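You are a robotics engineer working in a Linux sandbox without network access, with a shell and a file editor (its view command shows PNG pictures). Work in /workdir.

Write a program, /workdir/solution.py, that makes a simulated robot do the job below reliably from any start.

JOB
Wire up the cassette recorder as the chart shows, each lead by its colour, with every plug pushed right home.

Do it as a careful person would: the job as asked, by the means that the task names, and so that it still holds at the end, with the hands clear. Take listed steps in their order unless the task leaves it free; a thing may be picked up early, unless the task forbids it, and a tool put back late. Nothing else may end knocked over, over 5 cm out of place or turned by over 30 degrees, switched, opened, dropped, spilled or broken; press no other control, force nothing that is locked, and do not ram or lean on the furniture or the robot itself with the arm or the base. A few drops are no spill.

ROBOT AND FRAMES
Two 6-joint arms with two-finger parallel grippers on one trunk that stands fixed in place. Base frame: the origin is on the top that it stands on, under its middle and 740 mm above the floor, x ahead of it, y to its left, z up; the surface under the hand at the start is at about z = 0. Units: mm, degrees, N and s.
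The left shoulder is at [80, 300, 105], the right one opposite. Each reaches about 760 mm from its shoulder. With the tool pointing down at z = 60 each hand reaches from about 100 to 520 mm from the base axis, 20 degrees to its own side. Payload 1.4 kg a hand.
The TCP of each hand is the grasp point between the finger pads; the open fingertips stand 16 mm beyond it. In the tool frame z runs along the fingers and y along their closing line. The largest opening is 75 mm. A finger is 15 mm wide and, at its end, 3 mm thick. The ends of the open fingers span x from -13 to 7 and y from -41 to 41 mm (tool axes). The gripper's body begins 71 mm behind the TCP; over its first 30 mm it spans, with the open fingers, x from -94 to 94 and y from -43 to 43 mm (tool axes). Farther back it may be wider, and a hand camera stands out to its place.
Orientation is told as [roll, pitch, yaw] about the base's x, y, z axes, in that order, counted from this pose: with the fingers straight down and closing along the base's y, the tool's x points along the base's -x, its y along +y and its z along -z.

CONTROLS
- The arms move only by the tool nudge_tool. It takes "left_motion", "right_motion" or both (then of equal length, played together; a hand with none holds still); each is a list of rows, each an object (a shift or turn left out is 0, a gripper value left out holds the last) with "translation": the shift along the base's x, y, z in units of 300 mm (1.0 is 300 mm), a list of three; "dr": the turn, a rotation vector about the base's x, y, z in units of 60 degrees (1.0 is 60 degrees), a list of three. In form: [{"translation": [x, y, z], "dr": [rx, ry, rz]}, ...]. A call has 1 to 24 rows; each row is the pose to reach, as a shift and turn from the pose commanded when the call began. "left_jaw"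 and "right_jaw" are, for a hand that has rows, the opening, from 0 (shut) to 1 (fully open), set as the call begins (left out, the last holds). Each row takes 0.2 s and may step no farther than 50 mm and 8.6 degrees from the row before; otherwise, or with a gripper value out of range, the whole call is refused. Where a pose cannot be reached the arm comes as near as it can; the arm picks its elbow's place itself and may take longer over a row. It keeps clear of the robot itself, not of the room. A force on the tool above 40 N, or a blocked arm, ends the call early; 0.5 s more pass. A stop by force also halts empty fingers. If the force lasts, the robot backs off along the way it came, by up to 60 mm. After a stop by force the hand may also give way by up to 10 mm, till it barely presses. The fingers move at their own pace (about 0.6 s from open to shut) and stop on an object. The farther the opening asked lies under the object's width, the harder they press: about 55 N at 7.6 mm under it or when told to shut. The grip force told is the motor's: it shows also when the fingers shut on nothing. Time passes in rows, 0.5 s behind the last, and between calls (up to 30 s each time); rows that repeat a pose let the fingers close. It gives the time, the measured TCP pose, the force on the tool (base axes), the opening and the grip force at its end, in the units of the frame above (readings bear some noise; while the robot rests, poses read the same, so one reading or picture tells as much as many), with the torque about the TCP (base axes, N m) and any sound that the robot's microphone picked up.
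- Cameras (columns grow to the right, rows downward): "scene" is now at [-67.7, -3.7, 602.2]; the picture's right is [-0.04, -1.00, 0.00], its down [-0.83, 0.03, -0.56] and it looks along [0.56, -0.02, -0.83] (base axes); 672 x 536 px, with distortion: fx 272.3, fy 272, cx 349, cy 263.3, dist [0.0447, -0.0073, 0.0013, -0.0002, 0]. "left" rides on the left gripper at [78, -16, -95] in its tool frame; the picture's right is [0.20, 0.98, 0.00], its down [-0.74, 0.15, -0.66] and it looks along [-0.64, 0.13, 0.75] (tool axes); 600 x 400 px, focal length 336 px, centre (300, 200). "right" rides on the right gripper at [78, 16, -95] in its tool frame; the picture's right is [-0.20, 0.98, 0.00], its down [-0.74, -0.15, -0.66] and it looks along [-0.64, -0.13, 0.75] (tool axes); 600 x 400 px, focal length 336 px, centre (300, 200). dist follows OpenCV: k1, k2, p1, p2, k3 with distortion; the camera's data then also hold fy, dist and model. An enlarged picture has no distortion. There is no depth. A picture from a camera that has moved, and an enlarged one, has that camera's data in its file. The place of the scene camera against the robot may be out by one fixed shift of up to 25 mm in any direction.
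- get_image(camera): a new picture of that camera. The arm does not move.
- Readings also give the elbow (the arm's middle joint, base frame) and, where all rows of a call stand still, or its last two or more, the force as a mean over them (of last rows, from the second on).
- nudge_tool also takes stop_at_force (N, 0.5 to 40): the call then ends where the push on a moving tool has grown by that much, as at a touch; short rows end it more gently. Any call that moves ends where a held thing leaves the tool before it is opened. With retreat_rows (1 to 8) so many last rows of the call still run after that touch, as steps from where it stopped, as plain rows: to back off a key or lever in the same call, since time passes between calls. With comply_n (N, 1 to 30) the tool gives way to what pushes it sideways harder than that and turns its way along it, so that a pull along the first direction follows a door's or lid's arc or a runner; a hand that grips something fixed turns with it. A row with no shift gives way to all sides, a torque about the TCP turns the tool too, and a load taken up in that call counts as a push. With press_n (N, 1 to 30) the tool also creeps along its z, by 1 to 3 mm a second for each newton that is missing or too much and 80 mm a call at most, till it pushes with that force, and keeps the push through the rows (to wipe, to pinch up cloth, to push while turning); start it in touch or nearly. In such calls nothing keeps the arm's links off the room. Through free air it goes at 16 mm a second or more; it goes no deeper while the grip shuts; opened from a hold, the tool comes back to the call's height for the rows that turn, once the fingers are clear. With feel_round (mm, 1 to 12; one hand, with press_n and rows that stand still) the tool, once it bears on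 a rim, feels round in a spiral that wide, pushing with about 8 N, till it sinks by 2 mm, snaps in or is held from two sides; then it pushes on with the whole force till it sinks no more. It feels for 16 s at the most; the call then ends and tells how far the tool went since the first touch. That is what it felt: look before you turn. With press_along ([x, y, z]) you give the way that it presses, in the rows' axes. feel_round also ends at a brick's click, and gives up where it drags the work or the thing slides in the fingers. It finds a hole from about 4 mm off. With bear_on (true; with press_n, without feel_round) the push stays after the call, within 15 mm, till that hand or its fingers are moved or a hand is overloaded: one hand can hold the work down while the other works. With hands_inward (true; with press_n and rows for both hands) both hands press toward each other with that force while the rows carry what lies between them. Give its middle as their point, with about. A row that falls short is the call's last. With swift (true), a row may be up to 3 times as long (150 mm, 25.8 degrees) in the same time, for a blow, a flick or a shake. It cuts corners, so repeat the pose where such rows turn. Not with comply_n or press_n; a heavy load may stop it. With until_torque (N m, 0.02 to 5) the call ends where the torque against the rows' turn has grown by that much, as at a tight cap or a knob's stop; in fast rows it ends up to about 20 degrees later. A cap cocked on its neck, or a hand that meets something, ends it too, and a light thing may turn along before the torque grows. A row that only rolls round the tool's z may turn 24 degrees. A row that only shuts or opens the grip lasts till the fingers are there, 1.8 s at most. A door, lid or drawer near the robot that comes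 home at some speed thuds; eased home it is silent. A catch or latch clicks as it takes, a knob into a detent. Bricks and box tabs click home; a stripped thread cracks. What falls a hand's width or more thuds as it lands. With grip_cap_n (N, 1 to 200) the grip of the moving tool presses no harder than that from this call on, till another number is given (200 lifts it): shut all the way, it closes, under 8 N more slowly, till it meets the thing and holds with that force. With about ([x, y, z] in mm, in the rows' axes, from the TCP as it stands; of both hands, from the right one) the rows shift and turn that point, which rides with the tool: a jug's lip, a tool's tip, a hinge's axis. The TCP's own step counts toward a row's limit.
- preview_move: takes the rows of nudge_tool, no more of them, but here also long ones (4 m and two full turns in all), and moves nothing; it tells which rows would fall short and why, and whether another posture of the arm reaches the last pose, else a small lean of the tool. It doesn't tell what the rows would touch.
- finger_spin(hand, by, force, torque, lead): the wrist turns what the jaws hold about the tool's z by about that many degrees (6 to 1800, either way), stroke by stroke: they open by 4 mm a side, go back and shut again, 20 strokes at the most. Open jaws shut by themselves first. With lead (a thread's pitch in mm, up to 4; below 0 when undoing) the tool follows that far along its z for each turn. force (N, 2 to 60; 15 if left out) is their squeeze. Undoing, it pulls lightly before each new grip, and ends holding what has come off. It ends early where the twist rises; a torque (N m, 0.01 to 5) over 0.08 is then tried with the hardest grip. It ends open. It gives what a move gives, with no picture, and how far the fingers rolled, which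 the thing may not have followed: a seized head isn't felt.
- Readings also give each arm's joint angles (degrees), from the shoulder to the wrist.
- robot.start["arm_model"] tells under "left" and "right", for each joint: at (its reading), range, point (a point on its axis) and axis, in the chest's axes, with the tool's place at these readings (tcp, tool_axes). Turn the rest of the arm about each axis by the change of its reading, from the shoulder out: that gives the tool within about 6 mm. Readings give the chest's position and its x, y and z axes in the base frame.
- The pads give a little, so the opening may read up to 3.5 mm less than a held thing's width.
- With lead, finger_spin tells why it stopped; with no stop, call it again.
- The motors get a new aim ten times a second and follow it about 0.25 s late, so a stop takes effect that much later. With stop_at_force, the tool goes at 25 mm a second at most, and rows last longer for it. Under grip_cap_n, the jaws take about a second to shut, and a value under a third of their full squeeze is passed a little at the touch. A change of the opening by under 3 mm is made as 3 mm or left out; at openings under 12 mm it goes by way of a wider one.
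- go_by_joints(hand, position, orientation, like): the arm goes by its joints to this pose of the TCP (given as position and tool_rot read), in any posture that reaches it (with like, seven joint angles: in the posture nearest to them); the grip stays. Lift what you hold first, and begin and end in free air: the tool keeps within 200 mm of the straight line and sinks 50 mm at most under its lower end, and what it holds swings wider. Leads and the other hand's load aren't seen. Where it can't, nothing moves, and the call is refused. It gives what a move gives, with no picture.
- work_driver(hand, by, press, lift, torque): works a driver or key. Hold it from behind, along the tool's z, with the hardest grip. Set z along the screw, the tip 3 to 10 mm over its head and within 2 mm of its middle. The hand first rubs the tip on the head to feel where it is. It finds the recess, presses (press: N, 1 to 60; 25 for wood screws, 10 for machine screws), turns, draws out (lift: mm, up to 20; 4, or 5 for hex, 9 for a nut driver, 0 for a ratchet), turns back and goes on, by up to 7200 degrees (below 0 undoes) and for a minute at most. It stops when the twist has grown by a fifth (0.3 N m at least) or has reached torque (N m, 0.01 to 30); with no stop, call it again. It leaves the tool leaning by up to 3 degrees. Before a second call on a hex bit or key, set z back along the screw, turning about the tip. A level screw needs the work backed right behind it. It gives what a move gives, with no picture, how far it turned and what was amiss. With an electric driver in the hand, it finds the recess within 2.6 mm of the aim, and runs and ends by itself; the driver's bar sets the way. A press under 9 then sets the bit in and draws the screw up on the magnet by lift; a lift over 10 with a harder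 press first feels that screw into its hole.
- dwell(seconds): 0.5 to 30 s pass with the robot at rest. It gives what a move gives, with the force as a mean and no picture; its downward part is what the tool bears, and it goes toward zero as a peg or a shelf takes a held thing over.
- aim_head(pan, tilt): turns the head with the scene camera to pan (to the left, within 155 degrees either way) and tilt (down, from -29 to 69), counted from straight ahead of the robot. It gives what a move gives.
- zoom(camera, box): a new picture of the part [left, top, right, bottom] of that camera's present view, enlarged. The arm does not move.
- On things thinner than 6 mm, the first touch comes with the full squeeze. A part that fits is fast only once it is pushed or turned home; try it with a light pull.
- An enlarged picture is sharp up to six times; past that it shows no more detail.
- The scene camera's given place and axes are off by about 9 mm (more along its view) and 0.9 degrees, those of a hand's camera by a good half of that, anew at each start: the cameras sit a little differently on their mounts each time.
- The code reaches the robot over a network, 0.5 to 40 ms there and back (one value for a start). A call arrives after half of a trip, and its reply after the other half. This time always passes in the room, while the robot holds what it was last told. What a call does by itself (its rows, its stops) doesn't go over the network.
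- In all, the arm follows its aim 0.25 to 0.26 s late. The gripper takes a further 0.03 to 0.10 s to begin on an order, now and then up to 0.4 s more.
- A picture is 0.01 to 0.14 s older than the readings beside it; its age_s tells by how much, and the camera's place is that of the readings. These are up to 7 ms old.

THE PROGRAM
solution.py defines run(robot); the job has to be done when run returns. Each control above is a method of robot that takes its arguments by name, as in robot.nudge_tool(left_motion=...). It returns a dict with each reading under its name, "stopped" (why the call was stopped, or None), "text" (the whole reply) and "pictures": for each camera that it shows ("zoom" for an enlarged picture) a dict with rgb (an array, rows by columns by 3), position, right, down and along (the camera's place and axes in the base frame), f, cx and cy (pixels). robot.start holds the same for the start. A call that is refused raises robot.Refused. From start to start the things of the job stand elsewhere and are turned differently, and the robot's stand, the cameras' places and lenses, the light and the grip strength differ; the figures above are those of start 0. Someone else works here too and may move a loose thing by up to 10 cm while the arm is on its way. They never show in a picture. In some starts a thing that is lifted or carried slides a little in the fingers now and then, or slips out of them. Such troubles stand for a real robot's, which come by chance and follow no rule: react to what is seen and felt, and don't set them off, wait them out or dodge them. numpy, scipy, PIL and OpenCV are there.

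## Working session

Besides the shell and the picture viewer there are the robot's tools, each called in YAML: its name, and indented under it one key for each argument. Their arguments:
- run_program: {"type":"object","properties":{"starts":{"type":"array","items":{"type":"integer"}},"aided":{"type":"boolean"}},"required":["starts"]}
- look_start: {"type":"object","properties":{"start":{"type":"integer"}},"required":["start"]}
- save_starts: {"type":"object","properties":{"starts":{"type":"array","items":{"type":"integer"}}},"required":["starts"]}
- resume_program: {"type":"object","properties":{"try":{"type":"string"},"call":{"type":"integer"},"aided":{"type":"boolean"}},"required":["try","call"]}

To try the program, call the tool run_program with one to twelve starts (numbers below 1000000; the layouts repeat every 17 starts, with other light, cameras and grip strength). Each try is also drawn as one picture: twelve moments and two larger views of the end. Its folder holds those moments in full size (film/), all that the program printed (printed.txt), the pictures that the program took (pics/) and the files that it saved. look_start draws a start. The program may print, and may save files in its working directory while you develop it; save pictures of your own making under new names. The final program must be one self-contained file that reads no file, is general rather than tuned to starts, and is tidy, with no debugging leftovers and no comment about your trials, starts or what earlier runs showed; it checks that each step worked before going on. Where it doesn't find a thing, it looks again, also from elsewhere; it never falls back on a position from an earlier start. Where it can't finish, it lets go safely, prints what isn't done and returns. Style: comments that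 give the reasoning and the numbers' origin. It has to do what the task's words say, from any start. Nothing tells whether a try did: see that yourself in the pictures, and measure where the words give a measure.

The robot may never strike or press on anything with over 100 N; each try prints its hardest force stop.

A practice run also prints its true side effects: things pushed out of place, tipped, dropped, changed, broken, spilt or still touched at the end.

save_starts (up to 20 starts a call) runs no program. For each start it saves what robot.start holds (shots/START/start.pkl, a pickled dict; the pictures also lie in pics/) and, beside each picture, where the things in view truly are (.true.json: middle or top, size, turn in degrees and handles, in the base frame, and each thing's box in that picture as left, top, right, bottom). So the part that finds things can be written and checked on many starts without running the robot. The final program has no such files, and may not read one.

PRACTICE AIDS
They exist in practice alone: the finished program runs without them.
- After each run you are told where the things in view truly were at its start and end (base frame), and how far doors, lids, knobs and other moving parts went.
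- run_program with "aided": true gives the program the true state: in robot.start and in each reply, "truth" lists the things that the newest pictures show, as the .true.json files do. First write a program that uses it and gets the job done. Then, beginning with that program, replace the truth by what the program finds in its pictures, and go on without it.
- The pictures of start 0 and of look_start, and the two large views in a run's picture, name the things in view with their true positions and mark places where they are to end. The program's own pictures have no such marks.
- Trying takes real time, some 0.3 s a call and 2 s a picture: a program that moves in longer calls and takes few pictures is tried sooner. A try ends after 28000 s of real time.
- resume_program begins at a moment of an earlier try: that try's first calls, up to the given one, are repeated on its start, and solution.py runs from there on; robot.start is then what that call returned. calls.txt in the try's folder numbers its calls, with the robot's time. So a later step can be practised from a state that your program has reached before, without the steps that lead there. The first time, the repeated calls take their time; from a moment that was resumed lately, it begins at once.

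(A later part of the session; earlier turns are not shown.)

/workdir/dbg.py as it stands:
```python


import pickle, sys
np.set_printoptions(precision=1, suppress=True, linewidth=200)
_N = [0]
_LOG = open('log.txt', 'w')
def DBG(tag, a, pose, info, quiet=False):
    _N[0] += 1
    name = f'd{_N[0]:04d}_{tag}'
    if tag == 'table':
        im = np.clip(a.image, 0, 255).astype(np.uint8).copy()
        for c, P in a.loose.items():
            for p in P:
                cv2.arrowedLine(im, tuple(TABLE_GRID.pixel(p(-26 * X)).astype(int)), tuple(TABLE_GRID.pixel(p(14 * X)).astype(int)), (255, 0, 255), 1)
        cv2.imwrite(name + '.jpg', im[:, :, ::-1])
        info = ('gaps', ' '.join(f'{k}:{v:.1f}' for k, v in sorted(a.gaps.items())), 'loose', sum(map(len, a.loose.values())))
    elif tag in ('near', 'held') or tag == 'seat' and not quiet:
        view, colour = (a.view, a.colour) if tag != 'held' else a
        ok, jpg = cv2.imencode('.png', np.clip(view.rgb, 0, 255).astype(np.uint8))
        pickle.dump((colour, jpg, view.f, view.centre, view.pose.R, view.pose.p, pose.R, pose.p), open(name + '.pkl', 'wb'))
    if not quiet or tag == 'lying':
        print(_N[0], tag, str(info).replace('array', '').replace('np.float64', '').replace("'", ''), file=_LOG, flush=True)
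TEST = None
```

View /workdir/v/a.png

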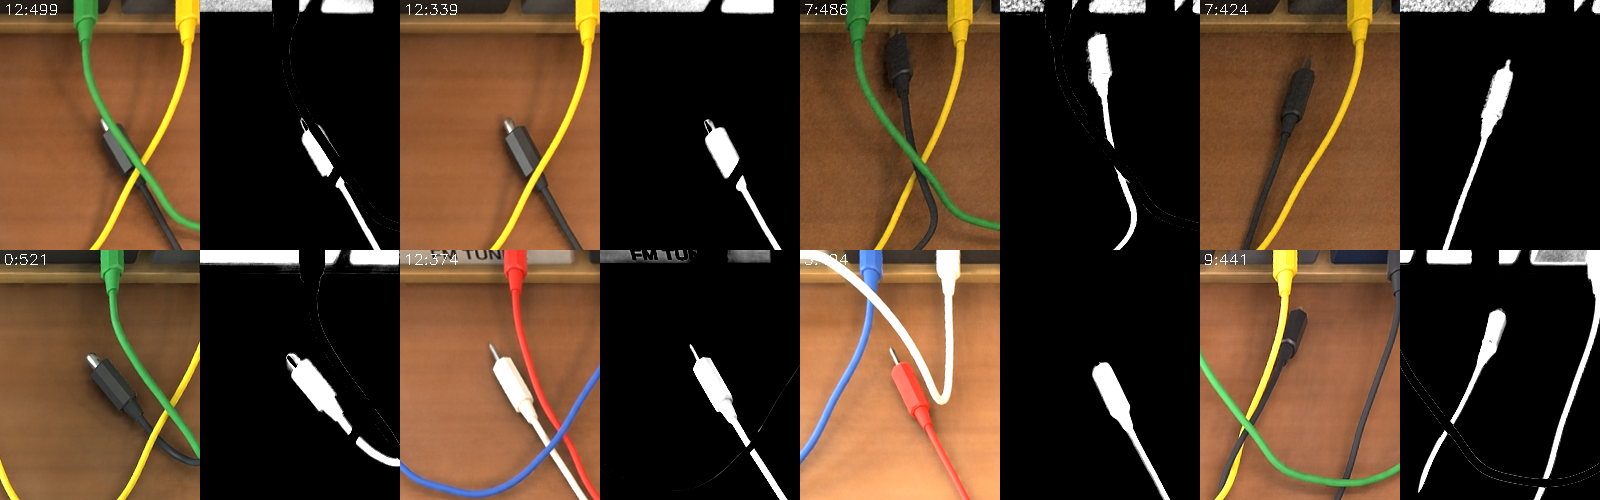

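```bash
cd /workdir; wc -l src/*.py dbg.py dev.py sm.py; cat src/p1_geom.py src/p2_rack.py
```

```text
  141 src/p1_geom.py
  166 src/p2_rack.py
  197 src/p3_plugs.py
  129 src/p4_arm.py
  205 src/p5_hand.py
   83 src/p6_table.py
  347 src/p7_job.py
   23 dbg.py
   57 dev.py
   24 sm.py
 1372 total
import itertools

import cv2
import numpy as np
from scipy import ndimage
from scipy.optimize import least_squares, minimize
from scipy.spatial.transform import Rotation


class GiveUp(Exception):
    """The job can't be finished, for the reason given."""


# ---------------------------------------------------------------- geometry

X, Y, Z = np.eye(3)


def turn(rotvec_deg):
    return Rotation.from_rotvec(rotvec_deg, degrees=True).as_matrix()


def rotvec(matrix):
    return Rotation.from_matrix(matrix).as_rotvec(degrees=True)


def heading(yaw):
    return np.array([np.cos(np.radians(yaw)), np.sin(np.radians(yaw)), 0.0])


def wrap(angle):
    return (angle + 180.0) % 360.0 - 180.0


def unit(v):
    return v / np.maximum(np.linalg.norm(v, axis=-1, keepdims=True), 1e-9)


class Pose:
    """A rigid motion: x -> R x + p."""

    def __init__(self, R, p):
        self.R, self.p = np.asarray(R, float), np.asarray(p, float)

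    def __call__(self, points):
        return np.asarray(points, float) @ self.R.T + self.p

    def __matmul__(self, other):
        return Pose(self.R @ other.R, self(other.p))

    def inv(self):
        return Pose(self.R.T, -self.R.T @ self.p)

    def nudged(self, six):
        """Shifted by six[:3] (mm) and turned about its own place by six[3:] (degrees)."""
        return Pose(turn(six[3:6]) @ self.R, self.p + six[:3])


class View:
    """A pinhole picture with the camera's pose in some frame."""

    def __init__(self, rgb, f, centre, pose):
        self.rgb, self.f, self.centre, self.pose = rgb, f, np.asarray(centre, float), pose

    @classmethod
    def of(cls, picture):
        axes = np.column_stack([picture["right"], picture["down"], picture["along"]])
        pose = Pose(Rotation.from_matrix(axes).as_matrix(), picture["position"])
        # The given centre counts from the picture's corner, array indices from a pixel's middle.
        centre = [picture["cx"] - 0.5, picture["cy"] - 0.5]
        return cls(np.asarray(picture["rgb"], np.float32), picture["f"], centre, pose)

    def at(self, pose):
        return View(self.rgb, self.f, self.centre, pose)

    def project(self, points):
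        local = (np.asarray(points, float) - self.pose.p) @ self.pose.R
        return self.centre + self.f * local[..., :2] / np.maximum(local[..., 2:], 1e-3)

    def hit(self, pixels, axis, level):
        """Where the pixels' rays meet the plane on which that coordinate has that value."""
        flat = (np.asarray(pixels, float) - self.centre) / self.f
        rays = np.concatenate([flat, np.ones_like(flat[..., :1])], -1) @ self.pose.R.T
        return self.pose.p + rays * ((level - self.pose.p[axis]) / rays[..., axis:axis + 1])

    def margin(self, pixels):
        """How far the pixels lie inside the picture."""
        size = np.array(self.rgb.shape[1::-1]) - 1
        return np.minimum(pixels, size - pixels).min(-1)


def sample(image, pixels):
    """Bilinear values of an image at an array of (column, row) places."""
    flat = np.clip(pixels, -9, 9999).reshape(-1, 2).astype(np.float32)
    rows = -(-len(flat) // 1024)
    padded = np.resize(flat, (rows, 1024, 2))
    values = cv2.remap(image, padded, None, cv2.INTER_LINEAR, borderMode=cv2.BORDER_REPLICATE)
    values = values.reshape((rows * 1024,) + image.shape[2:])[:len(flat)]
    return values.reshape(pixels.shape[:-1] + image.shape[2:])


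class Grid:
    """Even points on a plane, onto which pictures are laid to undo their perspective."""

    def __init__(self, origin, across, down, size, step):
        self.origin, self.step = np.asarray(origin, float), step
        self.axes = np.array([across, down], float)
        self.shape = (int(size[1] / step), int(size[0] / step))

    def point(self, pixels):
        return self.origin + self.step * np.asarray(pixels, float) @ self.axes

    def pixel(self, points):
        return (np.asarray(points, float) - self.origin) @ self.axes.T / self.step

    def paint(self, views):
        """The colours on the grid, each from the view that has it farthest from its border."""
        points = self.point(np.dstack(np.indices(self.shape)[::-1]))
        image, best = np.zeros(self.shape + (3,), np.float32), np.zeros(self.shape)
        for view in views:
            pixels = view.project(points)
            margin = view.margin(pixels)
            better = margin > best
            if better.any():
                image[better] = sample(view.rgb, pixels[better])
                best[better] = margin[better]
        return image, best > 1


def grey(rgb):
    return rgb.mean(-1).astype(np.float32)


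def peak(score, row, col):
    """A maximum's place to a fraction of a pixel, as (column, row)."""
    def offset(a, b, c):
        return float(np.clip((a - c) / min(2 * (a - 2 * b + c), -1e-9), -1, 1))
    return np.array([col + offset(*score[row, col - 1:col + 2]),
                     row + offset(*score[row - 1:row + 2, col])])


# ---------------------------------------------------------------- the rack of devices
# Rack frame: x into the devices' common front plane, y along it to the left from the recorder's
# middle, z up from the table.  All sizes are in mm, measured in straightened pictures.

SOCKET_NAMES = ["left speaker", "tuner OUT L", "tuner OUT R", "recorder OUT L", "recorder IN L",
                "recorder IN R", "recorder MIC", "recorder DC", "recorder OUT R", "microphone",
                "battery DC", "right speaker"]
SOCKET_Y = np.array([297.0, 221, 173, 110, 66, 22, -22, -66, -110, -168, -233, -307])
SOCKET_Z = 38.0
SOCKETS = np.column_stack([0 * SOCKET_Y, SOCKET_Y, 0 * SOCKET_Y + SOCKET_Z])
CONES = np.array([[0, 297.0, 96], [0, -307, 96]])  # the speakers' middles
FACES = [(261, 333, 133), (142, 252, 103), (-132, 132, 131), (-194, -142, 79), (-262, -204, 83),
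         (-343, -271, 133)]  # each device's front: from y, to y, top z
BOARD_TOP = 11.0
RING_LOOK = [(2.0, 20), (6.5, 85), (8.4, 185)]  # brightness up to each radius
CONE_LOOK = [(9.0, 25), (26.0, 42), (30.0, 20), (33.0, 65)]
FACE_GRID = Grid([0, 360, 140], -Y, -Z, (730, 140), 0.5)


def round_template(look, step):
    half = int(look[-1][0] / step)
    radius = np.hypot(*(np.indices((2 * half + 1,) * 2) - half)) * step
    image = np.full(radius.shape, float(look[-1][1]))
    for edge, value in look[-2::-1]:
        image += (value - image) * np.clip((edge - radius) / step + 0.5, 0, 1)
    return image.astype(np.float32), (radius <= look[-1][0]).astype(np.float32), half


def find_round(image, grid, look, least):
    """Points on the grid where a round mark of that look is seen, the clearest first."""
    template, mask, half = round_template(look, grid.step)
    score = cv2.matchTemplate(grey(image), template, cv2.TM_CCOEFF_NORMED, mask=mask)
    score = np.nan_to_num(score, nan=0, posinf=0, neginf=0)
    tops = (score == ndimage.maximum_filter(score, half)) & (score > least) & (score <= 1)
    tops[[0, -1]] = tops[:, [0, -1]] = False
    places = sorted(zip(*np.nonzero(tops)), key=lambda place: -score[place])
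    return np.array([grid.point(peak(score, *place) + half) for place in places]).reshape(-1, 3)


def find_rack(views):
    """The scene camera's pose in the rack frame from its views in the base frame, or None."""
    camera = views[0]
    for depth in (410, 360, 460, 310, 510):  # rings match when laid within about 60 mm of their plane
        grid = Grid([depth, 650, 170], -Y, -Z, (1300, 270), 0.8)
        rings = find_round(grid.paint(views)[0], grid, RING_LOOK, 0.55)[:40]
        spots = camera.hit(camera.project(rings), 2, SOCKET_Z)[:, :2] @ [1, 1j]
        best = (0, None)
        for i, j in itertools.permutations(range(len(spots)), 2):
            # Take two rings as the recorder's outer sockets and count how many others then fit.
            scale = (spots[i] - spots[j]) / (1j * (SOCKET_Y[3] - SOCKET_Y[8]))
            if abs(abs(scale) - 1) < 0.08 and abs(np.angle(scale)) < 0.6:
                middle = (spots[i] + spots[j]) / 2
                gaps = abs(middle + scale * 1j * SOCKET_Y[:, None] - spots).min(1)
                best = max(best, ((gaps < 4).sum(), (middle, scale)), key=lambda b: b[0])
        if best[0] >= 10:
            middle, scale = best[1]
            rack = Pose(turn(np.angle(scale, deg=True) * Z), [middle.real, middle.imag, 0])
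            pose = rack.inv() @ camera.pose
            # A row that seems too long or too short means that the camera stands nearer or farther.
            return Pose(pose.R, SOCKET_Z * Z + (pose.p - SOCKET_Z * Z) / abs(scale))
    return None


def refine_scene_pose(views, pose):
    """Fit the scene camera's pose to the sockets and the speaker cones; None if too few are seen."""
    for _ in range(2):
        camera = views[0].at(pose)
        face = FACE_GRID.paint([view.at(pose) for view in views])[0]
        marks, pixels = [], []
        for known, look in ((SOCKETS, RING_LOOK), (CONES, CONE_LOOK)):
            found = find_round(face, FACE_GRID, look, 0.55)
            for point in known:
                near = found[np.linalg.norm(found - point, axis=1) < 6]
                if len(near):
                    marks.append(point)
                    pixels.append(camera.project(near[0]))
        if len(marks) < 10:
            return None

        def errors(six):
            seen = camera.at(pose.nudged(six)).hit(pixels, 0, 0)
            # Marks are found to 0.15 mm; the camera's axes are known to about a degree.
            return np.r_[(seen - marks)[:, 1:].ravel() / 0.15, six[3:]]
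        pose = pose.nudged(least_squares(errors, np.zeros(6), loss="soft_l1").x)
    return pose


def pattern(image, step):
    """The fine pattern of a picture, free of its lighting."""
    level = np.log(cv2.GaussianBlur(grey(image), (0, 0), 0.7) + 25)
    return level - cv2.GaussianBlur(level, (0, 0), 4 / step)


class Faces:
    """The devices' fronts as the scene camera saw them: a target by which a hand camera finds its
    true pose, which the arm's readings tell only to some millimetres and degrees."""

    def __init__(self, views):
        self.levels = []
        face, seen = FACE_GRID.paint(views)
        # Patches of 19 mm to search, and of 8 mm, which show between the fingers, to measure.
        for step, half in ((1.0, 9), (0.5, 8)):
            grid = Grid(FACE_GRID.origin, -Y, -Z, (730, 140), step)
            where = FACE_GRID.pixel(grid.point(np.dstack(np.indices(grid.shape)[::-1])))
            image = pattern(sample(cv2.GaussianBlur(face, (0, 0), step), where), step)
            flat = np.zeros(grid.shape, np.uint8)
            for low, high, top in FACES:
                corners = grid.pixel([[0, high, top], [0, low, BOARD_TOP]]).astype(int)
                flat[corners[0, 1]:corners[1, 1], corners[0, 0]:corners[1, 0]] = 1
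            flat &= sample(seen.astype(np.uint8), where)
            inside = cv2.erode(flat, np.ones((2 * half + 1,) * 2, np.uint8))
            detail = (cv2.cornerMinEigenVal(image, 2 * half - 3) * inside)[::7, ::7]
            spots = 7 * np.argwhere(detail > 0.1 * np.percentile(detail, 99))[:, ::-1]
            self.levels.append((grid, image, half, spots))

    def _match(self, view, level, reach):
        """Points of the fronts and the places on their plane at which the view shows them."""
        grid, image, half, spots = self.levels[level]
        pad = int(reach / grid.step) + half
        wide = Grid(grid.point([-pad, -pad]), -Y, -Z,
                    (np.array(grid.shape[::-1]) + 2 * pad) * grid.step, grid.step)
        blur = 0.5 * grid.step * view.f / abs(view.pose.p[0])
        smooth = View(cv2.GaussianBlur(view.rgb, (0, 0), blur), view.f, view.centre, view.pose)
        laid, seen = wide.paint([smooth])
        laid = pattern(laid, grid.step) * seen
        points, found = [], []
        for col, row in spots[seen[spots[:, 1] + pad, spots[:, 0] + pad]]:
            patch = image[row - half:row + half + 1, col - half:col + half + 1]
            score = cv2.matchTemplate(laid[row:row + 2 * pad + 1, col:col + 2 * pad + 1], patch,
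                                      cv2.TM_CCOEFF_NORMED)
            r, c = np.unravel_index(score[1:-1, 1:-1].argmax(), np.array(score.shape) - 2)
            if score[r + 1, c + 1] > (0.7, 0.87)[level]:
                points.append(grid.point([col, row]))
                found.append(wide.point(peak(score, r + 1, c + 1) + [col + half, row + half]))
        return np.reshape(points, (-1, 3)), np.reshape(found, (-1, 3))

    def locate(self, view, doubt):
        """The camera's true pose from a view whose pose may be out by about that much (mm), and by a
        degree for every 4 mm of it; None if too little is seen."""
        guess = pose = view.pose
        for level, reach, noise in ((0, min(8 + 4 * doubt, 45), 1.5), (0, 6, 0.8), (1, 3, 0.4), (1, 1.5, 0.3)):
            points, found = self._match(view.at(pose), level, reach)
            if len(points) and reach > 8:
                # Rings and letters repeat, so far searches go astray: keep the shifts that agree.
                shift, gap = found - points, np.linalg.norm(points[:, None] - points, axis=2)
                agree = (np.linalg.norm(shift[:, None] - shift, axis=2) < 2 + 0.1 * gap) & (gap < 120)
                keep = agree[agree.sum(1).argmax()]
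                points, found = points[keep], found[keep]
            if len(points) < 5:
                continue
            pixels = view.at(pose).project(found)

            def errors(six):
                moved = pose.nudged(six)
                off = (view.at(moved).hit(pixels, 0, 0) - points)[:, 1:].ravel() / noise
                off = off / (1 + off ** 2) ** 0.4  # stray matches count for less
                return np.r_[off, (moved.p - guess.p) / doubt, 4 * rotvec(moved.R @ guess.R.T) / doubt]
            pose = pose.nudged(least_squares(errors, np.zeros(6)).x)
        if len(points) < 5:
            return None
        good = points[np.linalg.norm(view.at(pose).hit(pixels, 0, 0) - points, axis=1) < 0.5]
        self.good = good  #DBG
        # A single word or ring might be one of its twins, unless the pose was nearly known.
        return pose if len(good) >= 25 and np.ptp(good[:, 1]) > min(5 * doubt, 60) else None
```

```bash
cd /workdir; cat src/p3_plugs.py src/p4_arm.py
```

```text
# ---------------------------------------------------------------- the plugs
# Plug frame: the origin in the middle of the body's front, x along the pin.

BODY, RELIEF, RADIUS = 28.0, 10.0, 6.0  # lengths of body and strain relief; half the body's width
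# log(red / green) and log(blue / green), as measured on the leads; black and white share "grey".
TINTS = {"table": (0.36, -0.35), "grey": (0, 0), "blue": (-0.41, 0.55), "red": (1.05, -0.13),
         "yellow": (0.08, -1.05), "green": (-0.6, -0.5)}


def likeness(rgb, colour):
    """From 0 to 1, how much each pixel looks like that colour rather than another or the table."""
    level = np.log(rgb + 12)
    tint = level[..., [0, 2]] - level[..., 1:2]
    gaps = {name: np.linalg.norm(tint - np.float32(value), axis=-1) for name, value in TINTS.items()}
    own = gaps.pop(colour if colour in TINTS else "grey")
    like = np.clip(0.5 + (np.min(list(gaps.values()), 0) - own) / 0.4, 0, 1)
    if colour not in TINTS:
        bright = np.clip((grey(rgb) - 100) / 50, 0, 1)
        like *= bright if colour == "white" else 1 - bright
    return like.astype(np.float32)


def pin_size(colour):
    """The pin's length and half width: the black lead has stubby power plugs."""
    return (10.0, 2.5) if colour == "black" else (14.0, 1.6)


def plug_edges(colour, eye, spacing):
    """Points that far apart on the edges that are seen from that place in the plug frame: the
    points, the edges' directions, and each one's kind (the part's number on an outline, -1 inside)."""
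    length, thick = pin_size(colour)
    # Pin, body and strain relief: the number of sides, and (x, half width) from front to back.
    parts = [(16, [(length - 0.5, 0.8 * thick), (0, thick)]),
             (8, [(0, 5.1), (-1, RADIUS), (1 - BODY, RADIUS), (-BODY, 5.1)]),
             (16, [(-BODY, 4.15), (-BODY - RELIEF, 2.95)])]
    solids, found = [], []
    for number, (sides, profile) in enumerate(parts):
        angles = (np.arange(sides) + 0.5) * 2 * np.pi / sides
        ring = np.column_stack([0 * angles, np.cos(angles), np.sin(angles)]) / np.cos(angles[0])
        corners = np.array([x * X + half * ring for x, half in profile])
        nexts = np.roll(corners, -1, 1)
        normals = unit(np.cross(corners[1:] - corners[:-1], nexts[:-1] - corners[:-1]))
        normals = np.concatenate([[0 * ring + X], normals, [0 * ring - X]])
        levels = (normals * np.concatenate([corners[:1], corners])).sum(-1)
        seen = normals @ eye > levels
        solids.append((normals.reshape(-1, 3), levels.ravel()))
        for j, k in np.ndindex(corners.shape[:2]):
            edges = [(nexts[j, k], seen[j, k], seen[j + 1, k])]
            if j + 1 < len(corners) and (sides == 8 or seen[j + 1, k] != seen[j + 1, k - 1]):
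                edges.append((corners[j + 1, k], seen[j + 1, k], seen[j + 1, k - 1]))
            for end, one, other in edges:
                start = corners[j, k]
                count = round(np.linalg.norm(np.cross(end - start, unit(start - eye))) / spacing + 0.3)
                inside = one and other or (number, j) == (2, 0)
                for share in (np.arange(count if one or other else 0) + 0.5) / max(count, 1):
                    found.append([*start + share * (end - start), *unit(end - start),
                                  -1 if inside else number, number])
    found = np.array(found)
    rays = found[:, None, :3] + np.arange(0.5, 50)[:, None] * unit(eye - found[:, None, :3])
    for number, (normals, levels) in enumerate(solids):
        clear = (found[:, 7] == number) | ~(rays @ normals.T < levels).all(-1).any(-1)
        found, rays = found[clear], rays[clear]
    return found[:, :3], found[:, 3:6], found[:, 6]


class PlugFit:
    """Scores poses of a plug of one colour by how its edges lie on those of a picture."""

    def __init__(self, view, colour, guess):
        self.view = view
        self.points, self.along, self.kind = plug_edges(colour, guess.inv()(view.pose.p), 1.5)
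        self.scale = view.f / np.linalg.norm(guess.p - view.pose.p)  # pixels for a millimetre
        self.colour = colour

    def blur(self, mm):
        """Judge edges over this width: wide to search, narrow to measure."""
        self.gap = max(mm * self.scale, 1.0)
        smooth = cv2.GaussianBlur(self.view.rgb, (0, 0), 0.6 * self.gap)
        self.image = np.dstack([np.log(smooth + 20), likeness(smooth, self.colour)])

    def score(self, pose, shifts=np.zeros((1, 3))):
        points = pose(self.points)
        pixels = self.view.project(points)
        normal = unit(self.view.project(points + self.along @ pose.R.T) - pixels)[:, ::-1] * [1, -1]
        axis = self.view.project(pose(self.points * X * 0.8 - 2 * X))
        normal *= self.gap * np.sign(((pixels - axis) * normal).sum(1))[:, None]
        pixels = self.view.project(points + shifts[:, None])
        outer, inner = sample(self.image, pixels + normal), sample(self.image, pixels - normal)
        step = np.linalg.norm((outer - inner)[..., :3], axis=-1)
        outline = np.tanh(step / 0.6) * (0.3 + 0.7 * inner[..., 3]) + 0.5 * (inner - outer)[..., 3]
        crease = 0.4 * np.tanh(step / 0.25) * np.minimum(inner, outer)[..., 3]
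        pin = 0.6 * np.tanh(step / 0.6)
        return np.where(self.kind < 0, crease, np.where(self.kind == 0, pin, outline)).mean(-1)

    def polish(self, pose, moves):
        """The best pose nearby and its score.  Each move is a first step (shift and turn) to try."""
        moves = np.array(moves, float)

        def cost(amounts):
            return -self.score(pose.nudged(amounts @ moves))[0]
        simplex = np.vstack([np.zeros(len(moves)), np.eye(len(moves))])
        best = minimize(cost, simplex[0], method="Nelder-Mead",
                        options={"initial_simplex": simplex, "xatol": 0.03, "fatol": 1e-3})
        pose = pose.nudged(best.x @ moves)
        return pose, self.score(pose)[0]


def lying(x, y, yaw):
    return Pose(turn(yaw * Z), [x, y, RADIUS])


def plug_guesses(like, grid):
    """Rough poses of plugs in a colour's map of the table, with how well each one matches."""
    solid = cv2.blur(like, (9, 9))  # cables, 4 mm thick, stay under a half in this
    spots = np.argwhere((solid == ndimage.maximum_filter(solid, 5)) & (solid > 0.7))[:, ::-1]
    body = [(x, y, 1 / 27) for x in range(-26, 0, 3) for y in (-4.5, 0, 4.5)]
    relief = [(x, y, 0.5 / 9) for x in (-30, -33, -36) for y in (-2, 0, 2)]
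    beside = [(x, y, -1 / 22) for x in range(-38, 5, 4) for y in (-9.5, 9.5)]
    ahead = [(x, y, -0.5 / 9) for x in (4, 7, 10) for y in (-4, 0, 4)]
    marks = np.array(body + relief + beside + ahead) + [BODY / 2, 0, 0]
    yaws = np.arange(-180, 180, 7.5)
    turned = np.array([marks * [1, 1, 0] @ turn(yaw * Z).T for yaw in yaws])
    shifts = np.array(list(itertools.product(range(-10, 11, 2), range(-10, 11, 2), [0])))
    guesses, tried = [], []
    for spot in grid.point(spots[np.argsort(-solid[spots[:, 1], spots[:, 0]])]):
        if len(tried) < 30 and all(np.linalg.norm(spot - other) > 9 for other in tried):
            tried.append(spot)
            scores = sample(like, grid.pixel(spot + shifts[:, None, None] + turned)) @ marks[:, 2]
            shift, yaw = np.unravel_index(scores.argmax(), scores.shape)
            front = spot + shifts[shift] + BODY / 2 * heading(yaws[yaw])
            guesses.append((scores.max(), lying(*front[:2], yaws[yaw])))
    kept = []
    for score, pose in sorted(guesses, key=lambda guess: -guess[0]):
        if score > 0.7 and all(np.linalg.norm(middle(pose) - middle(other)) > 12 for _, other in kept):
            kept.append((score, pose))
    return kept


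def middle(plug):
    return plug(-BODY / 2 * X)


def yaw_of(plug):
    return np.degrees(np.arctan2(plug.R[1, 0], plug.R[0, 0]))


def crop(view, point, half_width):
    """The part of a view that shows that much to each side of a point."""
    half = int(view.f * half_width / np.linalg.norm(point - view.pose.p)) + 4
    corner = view.project(point).astype(int) - half
    rgb = sample(view.rgb, corner + np.dstack(np.indices((2 * half,) * 2)[::-1]))
    return View(rgb, view.f, view.centre - corner, view.pose)


def best_crop(views, point):
    return crop(max(views, key=lambda view: view.margin(view.project(point))), point, 45)


def fit_lying(views, colour, guess):
    """A plug's pose on the table from the scene camera's views and a rough one, and the score."""
    fit, pose = PlugFit(best_crop(views, middle(guess)), colour, guess), guess
    for width in (1.5, 0.5):
        fit.blur(width)
        pose, score = fit.polish(pose, [[1, 0, 0, 0, 0, 0], [0, 1, 0, 0, 0, 0], [0, 0, 0, 0, 0, 3]])
    return pose, score


def fit_seated(views, colour, socket):
    """How far a plug's body stands off that socket, or None if no plug of that colour is in it."""
    guess = Pose(np.eye(3), SOCKETS[socket] - 4 * X)
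    fit = PlugFit(best_crop(views, middle(guess)), colour, guess)
    fit.blur(1.0)
    shifts = np.arange(-11, 6, 0.5)[:, None] * X
    pose = Pose(guess.R, guess.p + shifts[fit.score(guess, shifts).argmax()])
    fit.blur(0.4)
    pose, score = fit.polish(pose, [[0.5, 0, 0, 0, 0, 0], [0, 0.3, 0, 0, 0, 0], [0, 0, 0, 0, 0, 1]])
    back = pose([(x, y, 0) for x in np.arange(-BODY - 6, -BODY + 8, 2) for y in (-2, 0, 2)])
    share = sample(fit.image[..., 3], fit.view.project(back)).mean()
    DBG('seat', fit, pose, (socket, round(-pose.p[0], 1), round(float(score), 2), round(float(share), 2)), quiet=score < .15 or share < .6)
    return -pose.p[0] if score > 0.15 and share > 0.6 else None


def fit_near(view, colour, guess):
    """A plug's pose from a hand camera's view of it; None if it isn't where it was."""
    fit = PlugFit(view, colour, guess)
    along, side, up = guess.R.T
    fit.blur(1.2)
    shifts = np.array(list(itertools.product((-5, 0, 5), range(-10, 11), range(-7, 8)))) @ guess.R.T
    pose = Pose(guess.R, guess.p + shifts[fit.score(guess, shifts).argmax()])
    for width in (0.8, 0.3):
        fit.blur(width)
        pose, score = fit.polish(pose, [np.r_[2 * along, 0, 0, 0], np.r_[side / 2, 0, 0, 0],
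                                        np.r_[up / 2, 0, 0, 0], np.r_[side / 2, 2 * Z]])
    DBG('near', fit, pose, ((pose.p - guess.p) @ guess.R, round(wrap(yaw_of(pose) - yaw_of(guess)), 1), round(float(score), 2)))
    return pose if score > 0.18 and np.linalg.norm(pose.p - guess.p) < 16 else None


# ---------------------------------------------------------------- the arms

TOOL_DOWN = np.diag([-1.0, 1.0, -1.0])
JOINTS = [0, 1, 3, 4, 5, 6]  # the third of the seven readings belongs to no joint
STIFFNESS = np.array([80, 80, 80, 10, 10, 10.0])  # N m for each radian that a joint is held off its aim


def tool_axes(lean, yaw):
    """The tool with its fingers leaning forward by that much, toward that heading."""
    return turn(yaw * Z) @ turn(-lean * Y) @ TOOL_DOWN


class Stopped(Exception):
    """A move ended early: by force, by a plug's slipping out or at the arm's reach."""


class Arm:
    """One arm in the frame of its own readings."""

    def __init__(self, robot, side):
        self.robot, self.side = robot, side
        self.model = robot.start["arm_model"][side]
        self.chest = Pose(np.transpose(robot.start["chest axes"]), robot.start["chest position"])
        self.take(robot.start)
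        self.aim, self.jaw = self.read, self.width  # what the motors were last told

    def take(self, reply):
        angles = Rotation.from_euler("xyz", reply[self.side + "_tool_rot"], degrees=True)
        self.read = Pose(angles.as_matrix() @ TOOL_DOWN, reply[self.side + "_position"])
        self.joints = np.array(reply[self.side + "_joint angles"])[JOINTS]
        self.force = np.array(reply[self.side + "_ft_force"])
        self.width = reply[self.side + "_gripper_width"]
        self.reply = reply

    def chain(self, joints):
        """The tool's pose at these joint angles, and each joint's axis and a point on it."""
        carried, axes, points = self.chest, [], []
        for angle, i in zip(joints, JOINTS):
            axis, point = unit(np.array(self.model["axis"][i])), np.array(self.model["point"][i])
            axes.append(carried.R @ axis)
            points.append(carried(point))
            R = turn(axis * (angle - self.model["at"][i]))
            carried = carried @ Pose(R, point - R @ point)
        tool = Pose(Rotation.from_matrix(np.transpose(self.model["tool_axes"])).as_matrix(),
                    self.model["tcp"])
        return carried @ tool, np.array(axes), np.array(points)

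    def solve(self, pose):
        """The joint angles for a pose, nearest to the present ones."""
        joints = self.joints.copy()
        for _ in range(12):
            tool, axes, points = self.chain(joints)
            jacobian = np.vstack([np.radians(np.cross(axes, tool.p - points)).T, axes.T])
            step = np.linalg.lstsq(jacobian, np.r_[pose.p - tool.p, rotvec(pose.R @ tool.R.T)], rcond=1e-4)[0]
            joints += step / max(1, abs(step).max() / 15)
            if abs(step).max() < 1e-3:
                break
        return joints

    def rows(self, poses):
        return [{"translation": ((pose.p - self.aim.p) / 300).tolist(),
                 "dr": (rotvec(pose.R @ self.aim.R.T) / 60).tolist()} for pose in poses]

    def send(self, poses, jaw=None):
        """Go through these poses, with the jaws at that opening (mm)."""
        path = []
        for pose in poses:
            path += self.line(path[-1] if path else self.aim, pose, 45)
        for first in range(0, len(path), 24):
            batch = path[first:first + 24]
            request = {self.side + "_motion": self.rows(batch)}
            if jaw is not None:
                request[self.side + "_jaw"], self.jaw = jaw / 75, jaw
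            reply = self.robot.nudge_tool(**request)
            self.take(reply)
            if reply["stopped"] or self.side + " hand out of reach" in reply["text"]:
                DBG('stop', None, None, (self.side, reply["stopped"], [l for l in reply['text'].split('\n') if 'reach' in l], self.force))
                self.aim = self.read
                raise Stopped
            self.aim = batch[-1]

    def reaches(self, poses):
        reply = self.robot.preview_move(**{self.side + "_motion": self.rows(poses)})
        return self.side + " hand would fall short" not in reply

    @staticmethod
    def line(start, end, step):
        """Poses from one to the other, in steps under a row's 50 mm and 8.6 degrees."""
        twist = rotvec(end.R @ start.R.T)
        count = int(np.ceil(max(np.linalg.norm(end.p - start.p) / step, np.linalg.norm(twist) / 7, 1)))
        return [start.nudged(np.r_[end.p - start.p, twist] * k / count) for k in range(1, count + 1)]

    def move(self, pose, step=30.0, jaw=None):
        self.send(self.line(self.aim, pose, step) + [pose], jaw)

    def trembling(self, poses, sizes):
        """The poses with all joints swung to and fro by these sizes (degrees).  Each joint swings in
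        the sense that makes the swings cancel best at the fingers."""
        tool, axes, points = self.chain(self.solve(poses[-1]))
        senses = np.array(list(itertools.product((1, -1), repeat=6)))
        sense = senses[np.linalg.norm(senses @ np.cross(axes, tool(25 * Z) - points), axis=1).argmin()]
        swings = np.asarray(sizes) * (-1.0) ** np.arange(len(poses))
        return [self.chain(self.solve(pose) + swing * sense)[0] for pose, swing in zip(poses, swings)]

    def settle(self, pose, step=30.0, jaw=None):
        """Go to a pose in free air.  Friction holds each joint up to half a degree off its aim, which
        is 3 mm at the fingers; a fading shake leaves them there to about half a millimetre.  What is
        left is sag, or the robot's own backing off after a stop, so commands count from there on."""
        shake = self.trembling([pose] * 8, np.linspace(1.0, 0.2, 8))
        self.send(self.line(self.aim, pose, step) + shake + [pose], jaw)
        self.aim = self.read

    def creep(self, poses):
        """Go through poses close together, trembling so that no joint sticks and lags behind."""
        self.send(self.trembling(poses, 0.5) + poses[-1:])

    def strained(self, pose, point, force):
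        """The command with which the arm, held at that pose, pushes with that force at that point.
        A command that merely lay beyond the pose would fold the soft wrist and push askew."""
        joints = self.solve(pose)
        _, axes, points = self.chain(joints)
        give = np.degrees(np.cross(axes, point - points) / 1000 / STIFFNESS[:, None])  # for each newton
        # The robot stops as blocked where a joint is 28.6 degrees off its aim.  Before the wrist's pitch
        # comes to that, the push is tilted down, toward the line of the fingers.
        pitch = give[3] @ force
        force = force - (pitch - np.clip(pitch, -25.5, 25.5)) / give[3, 2] * Z
        return self.chain(joints + give @ force)[0]
```

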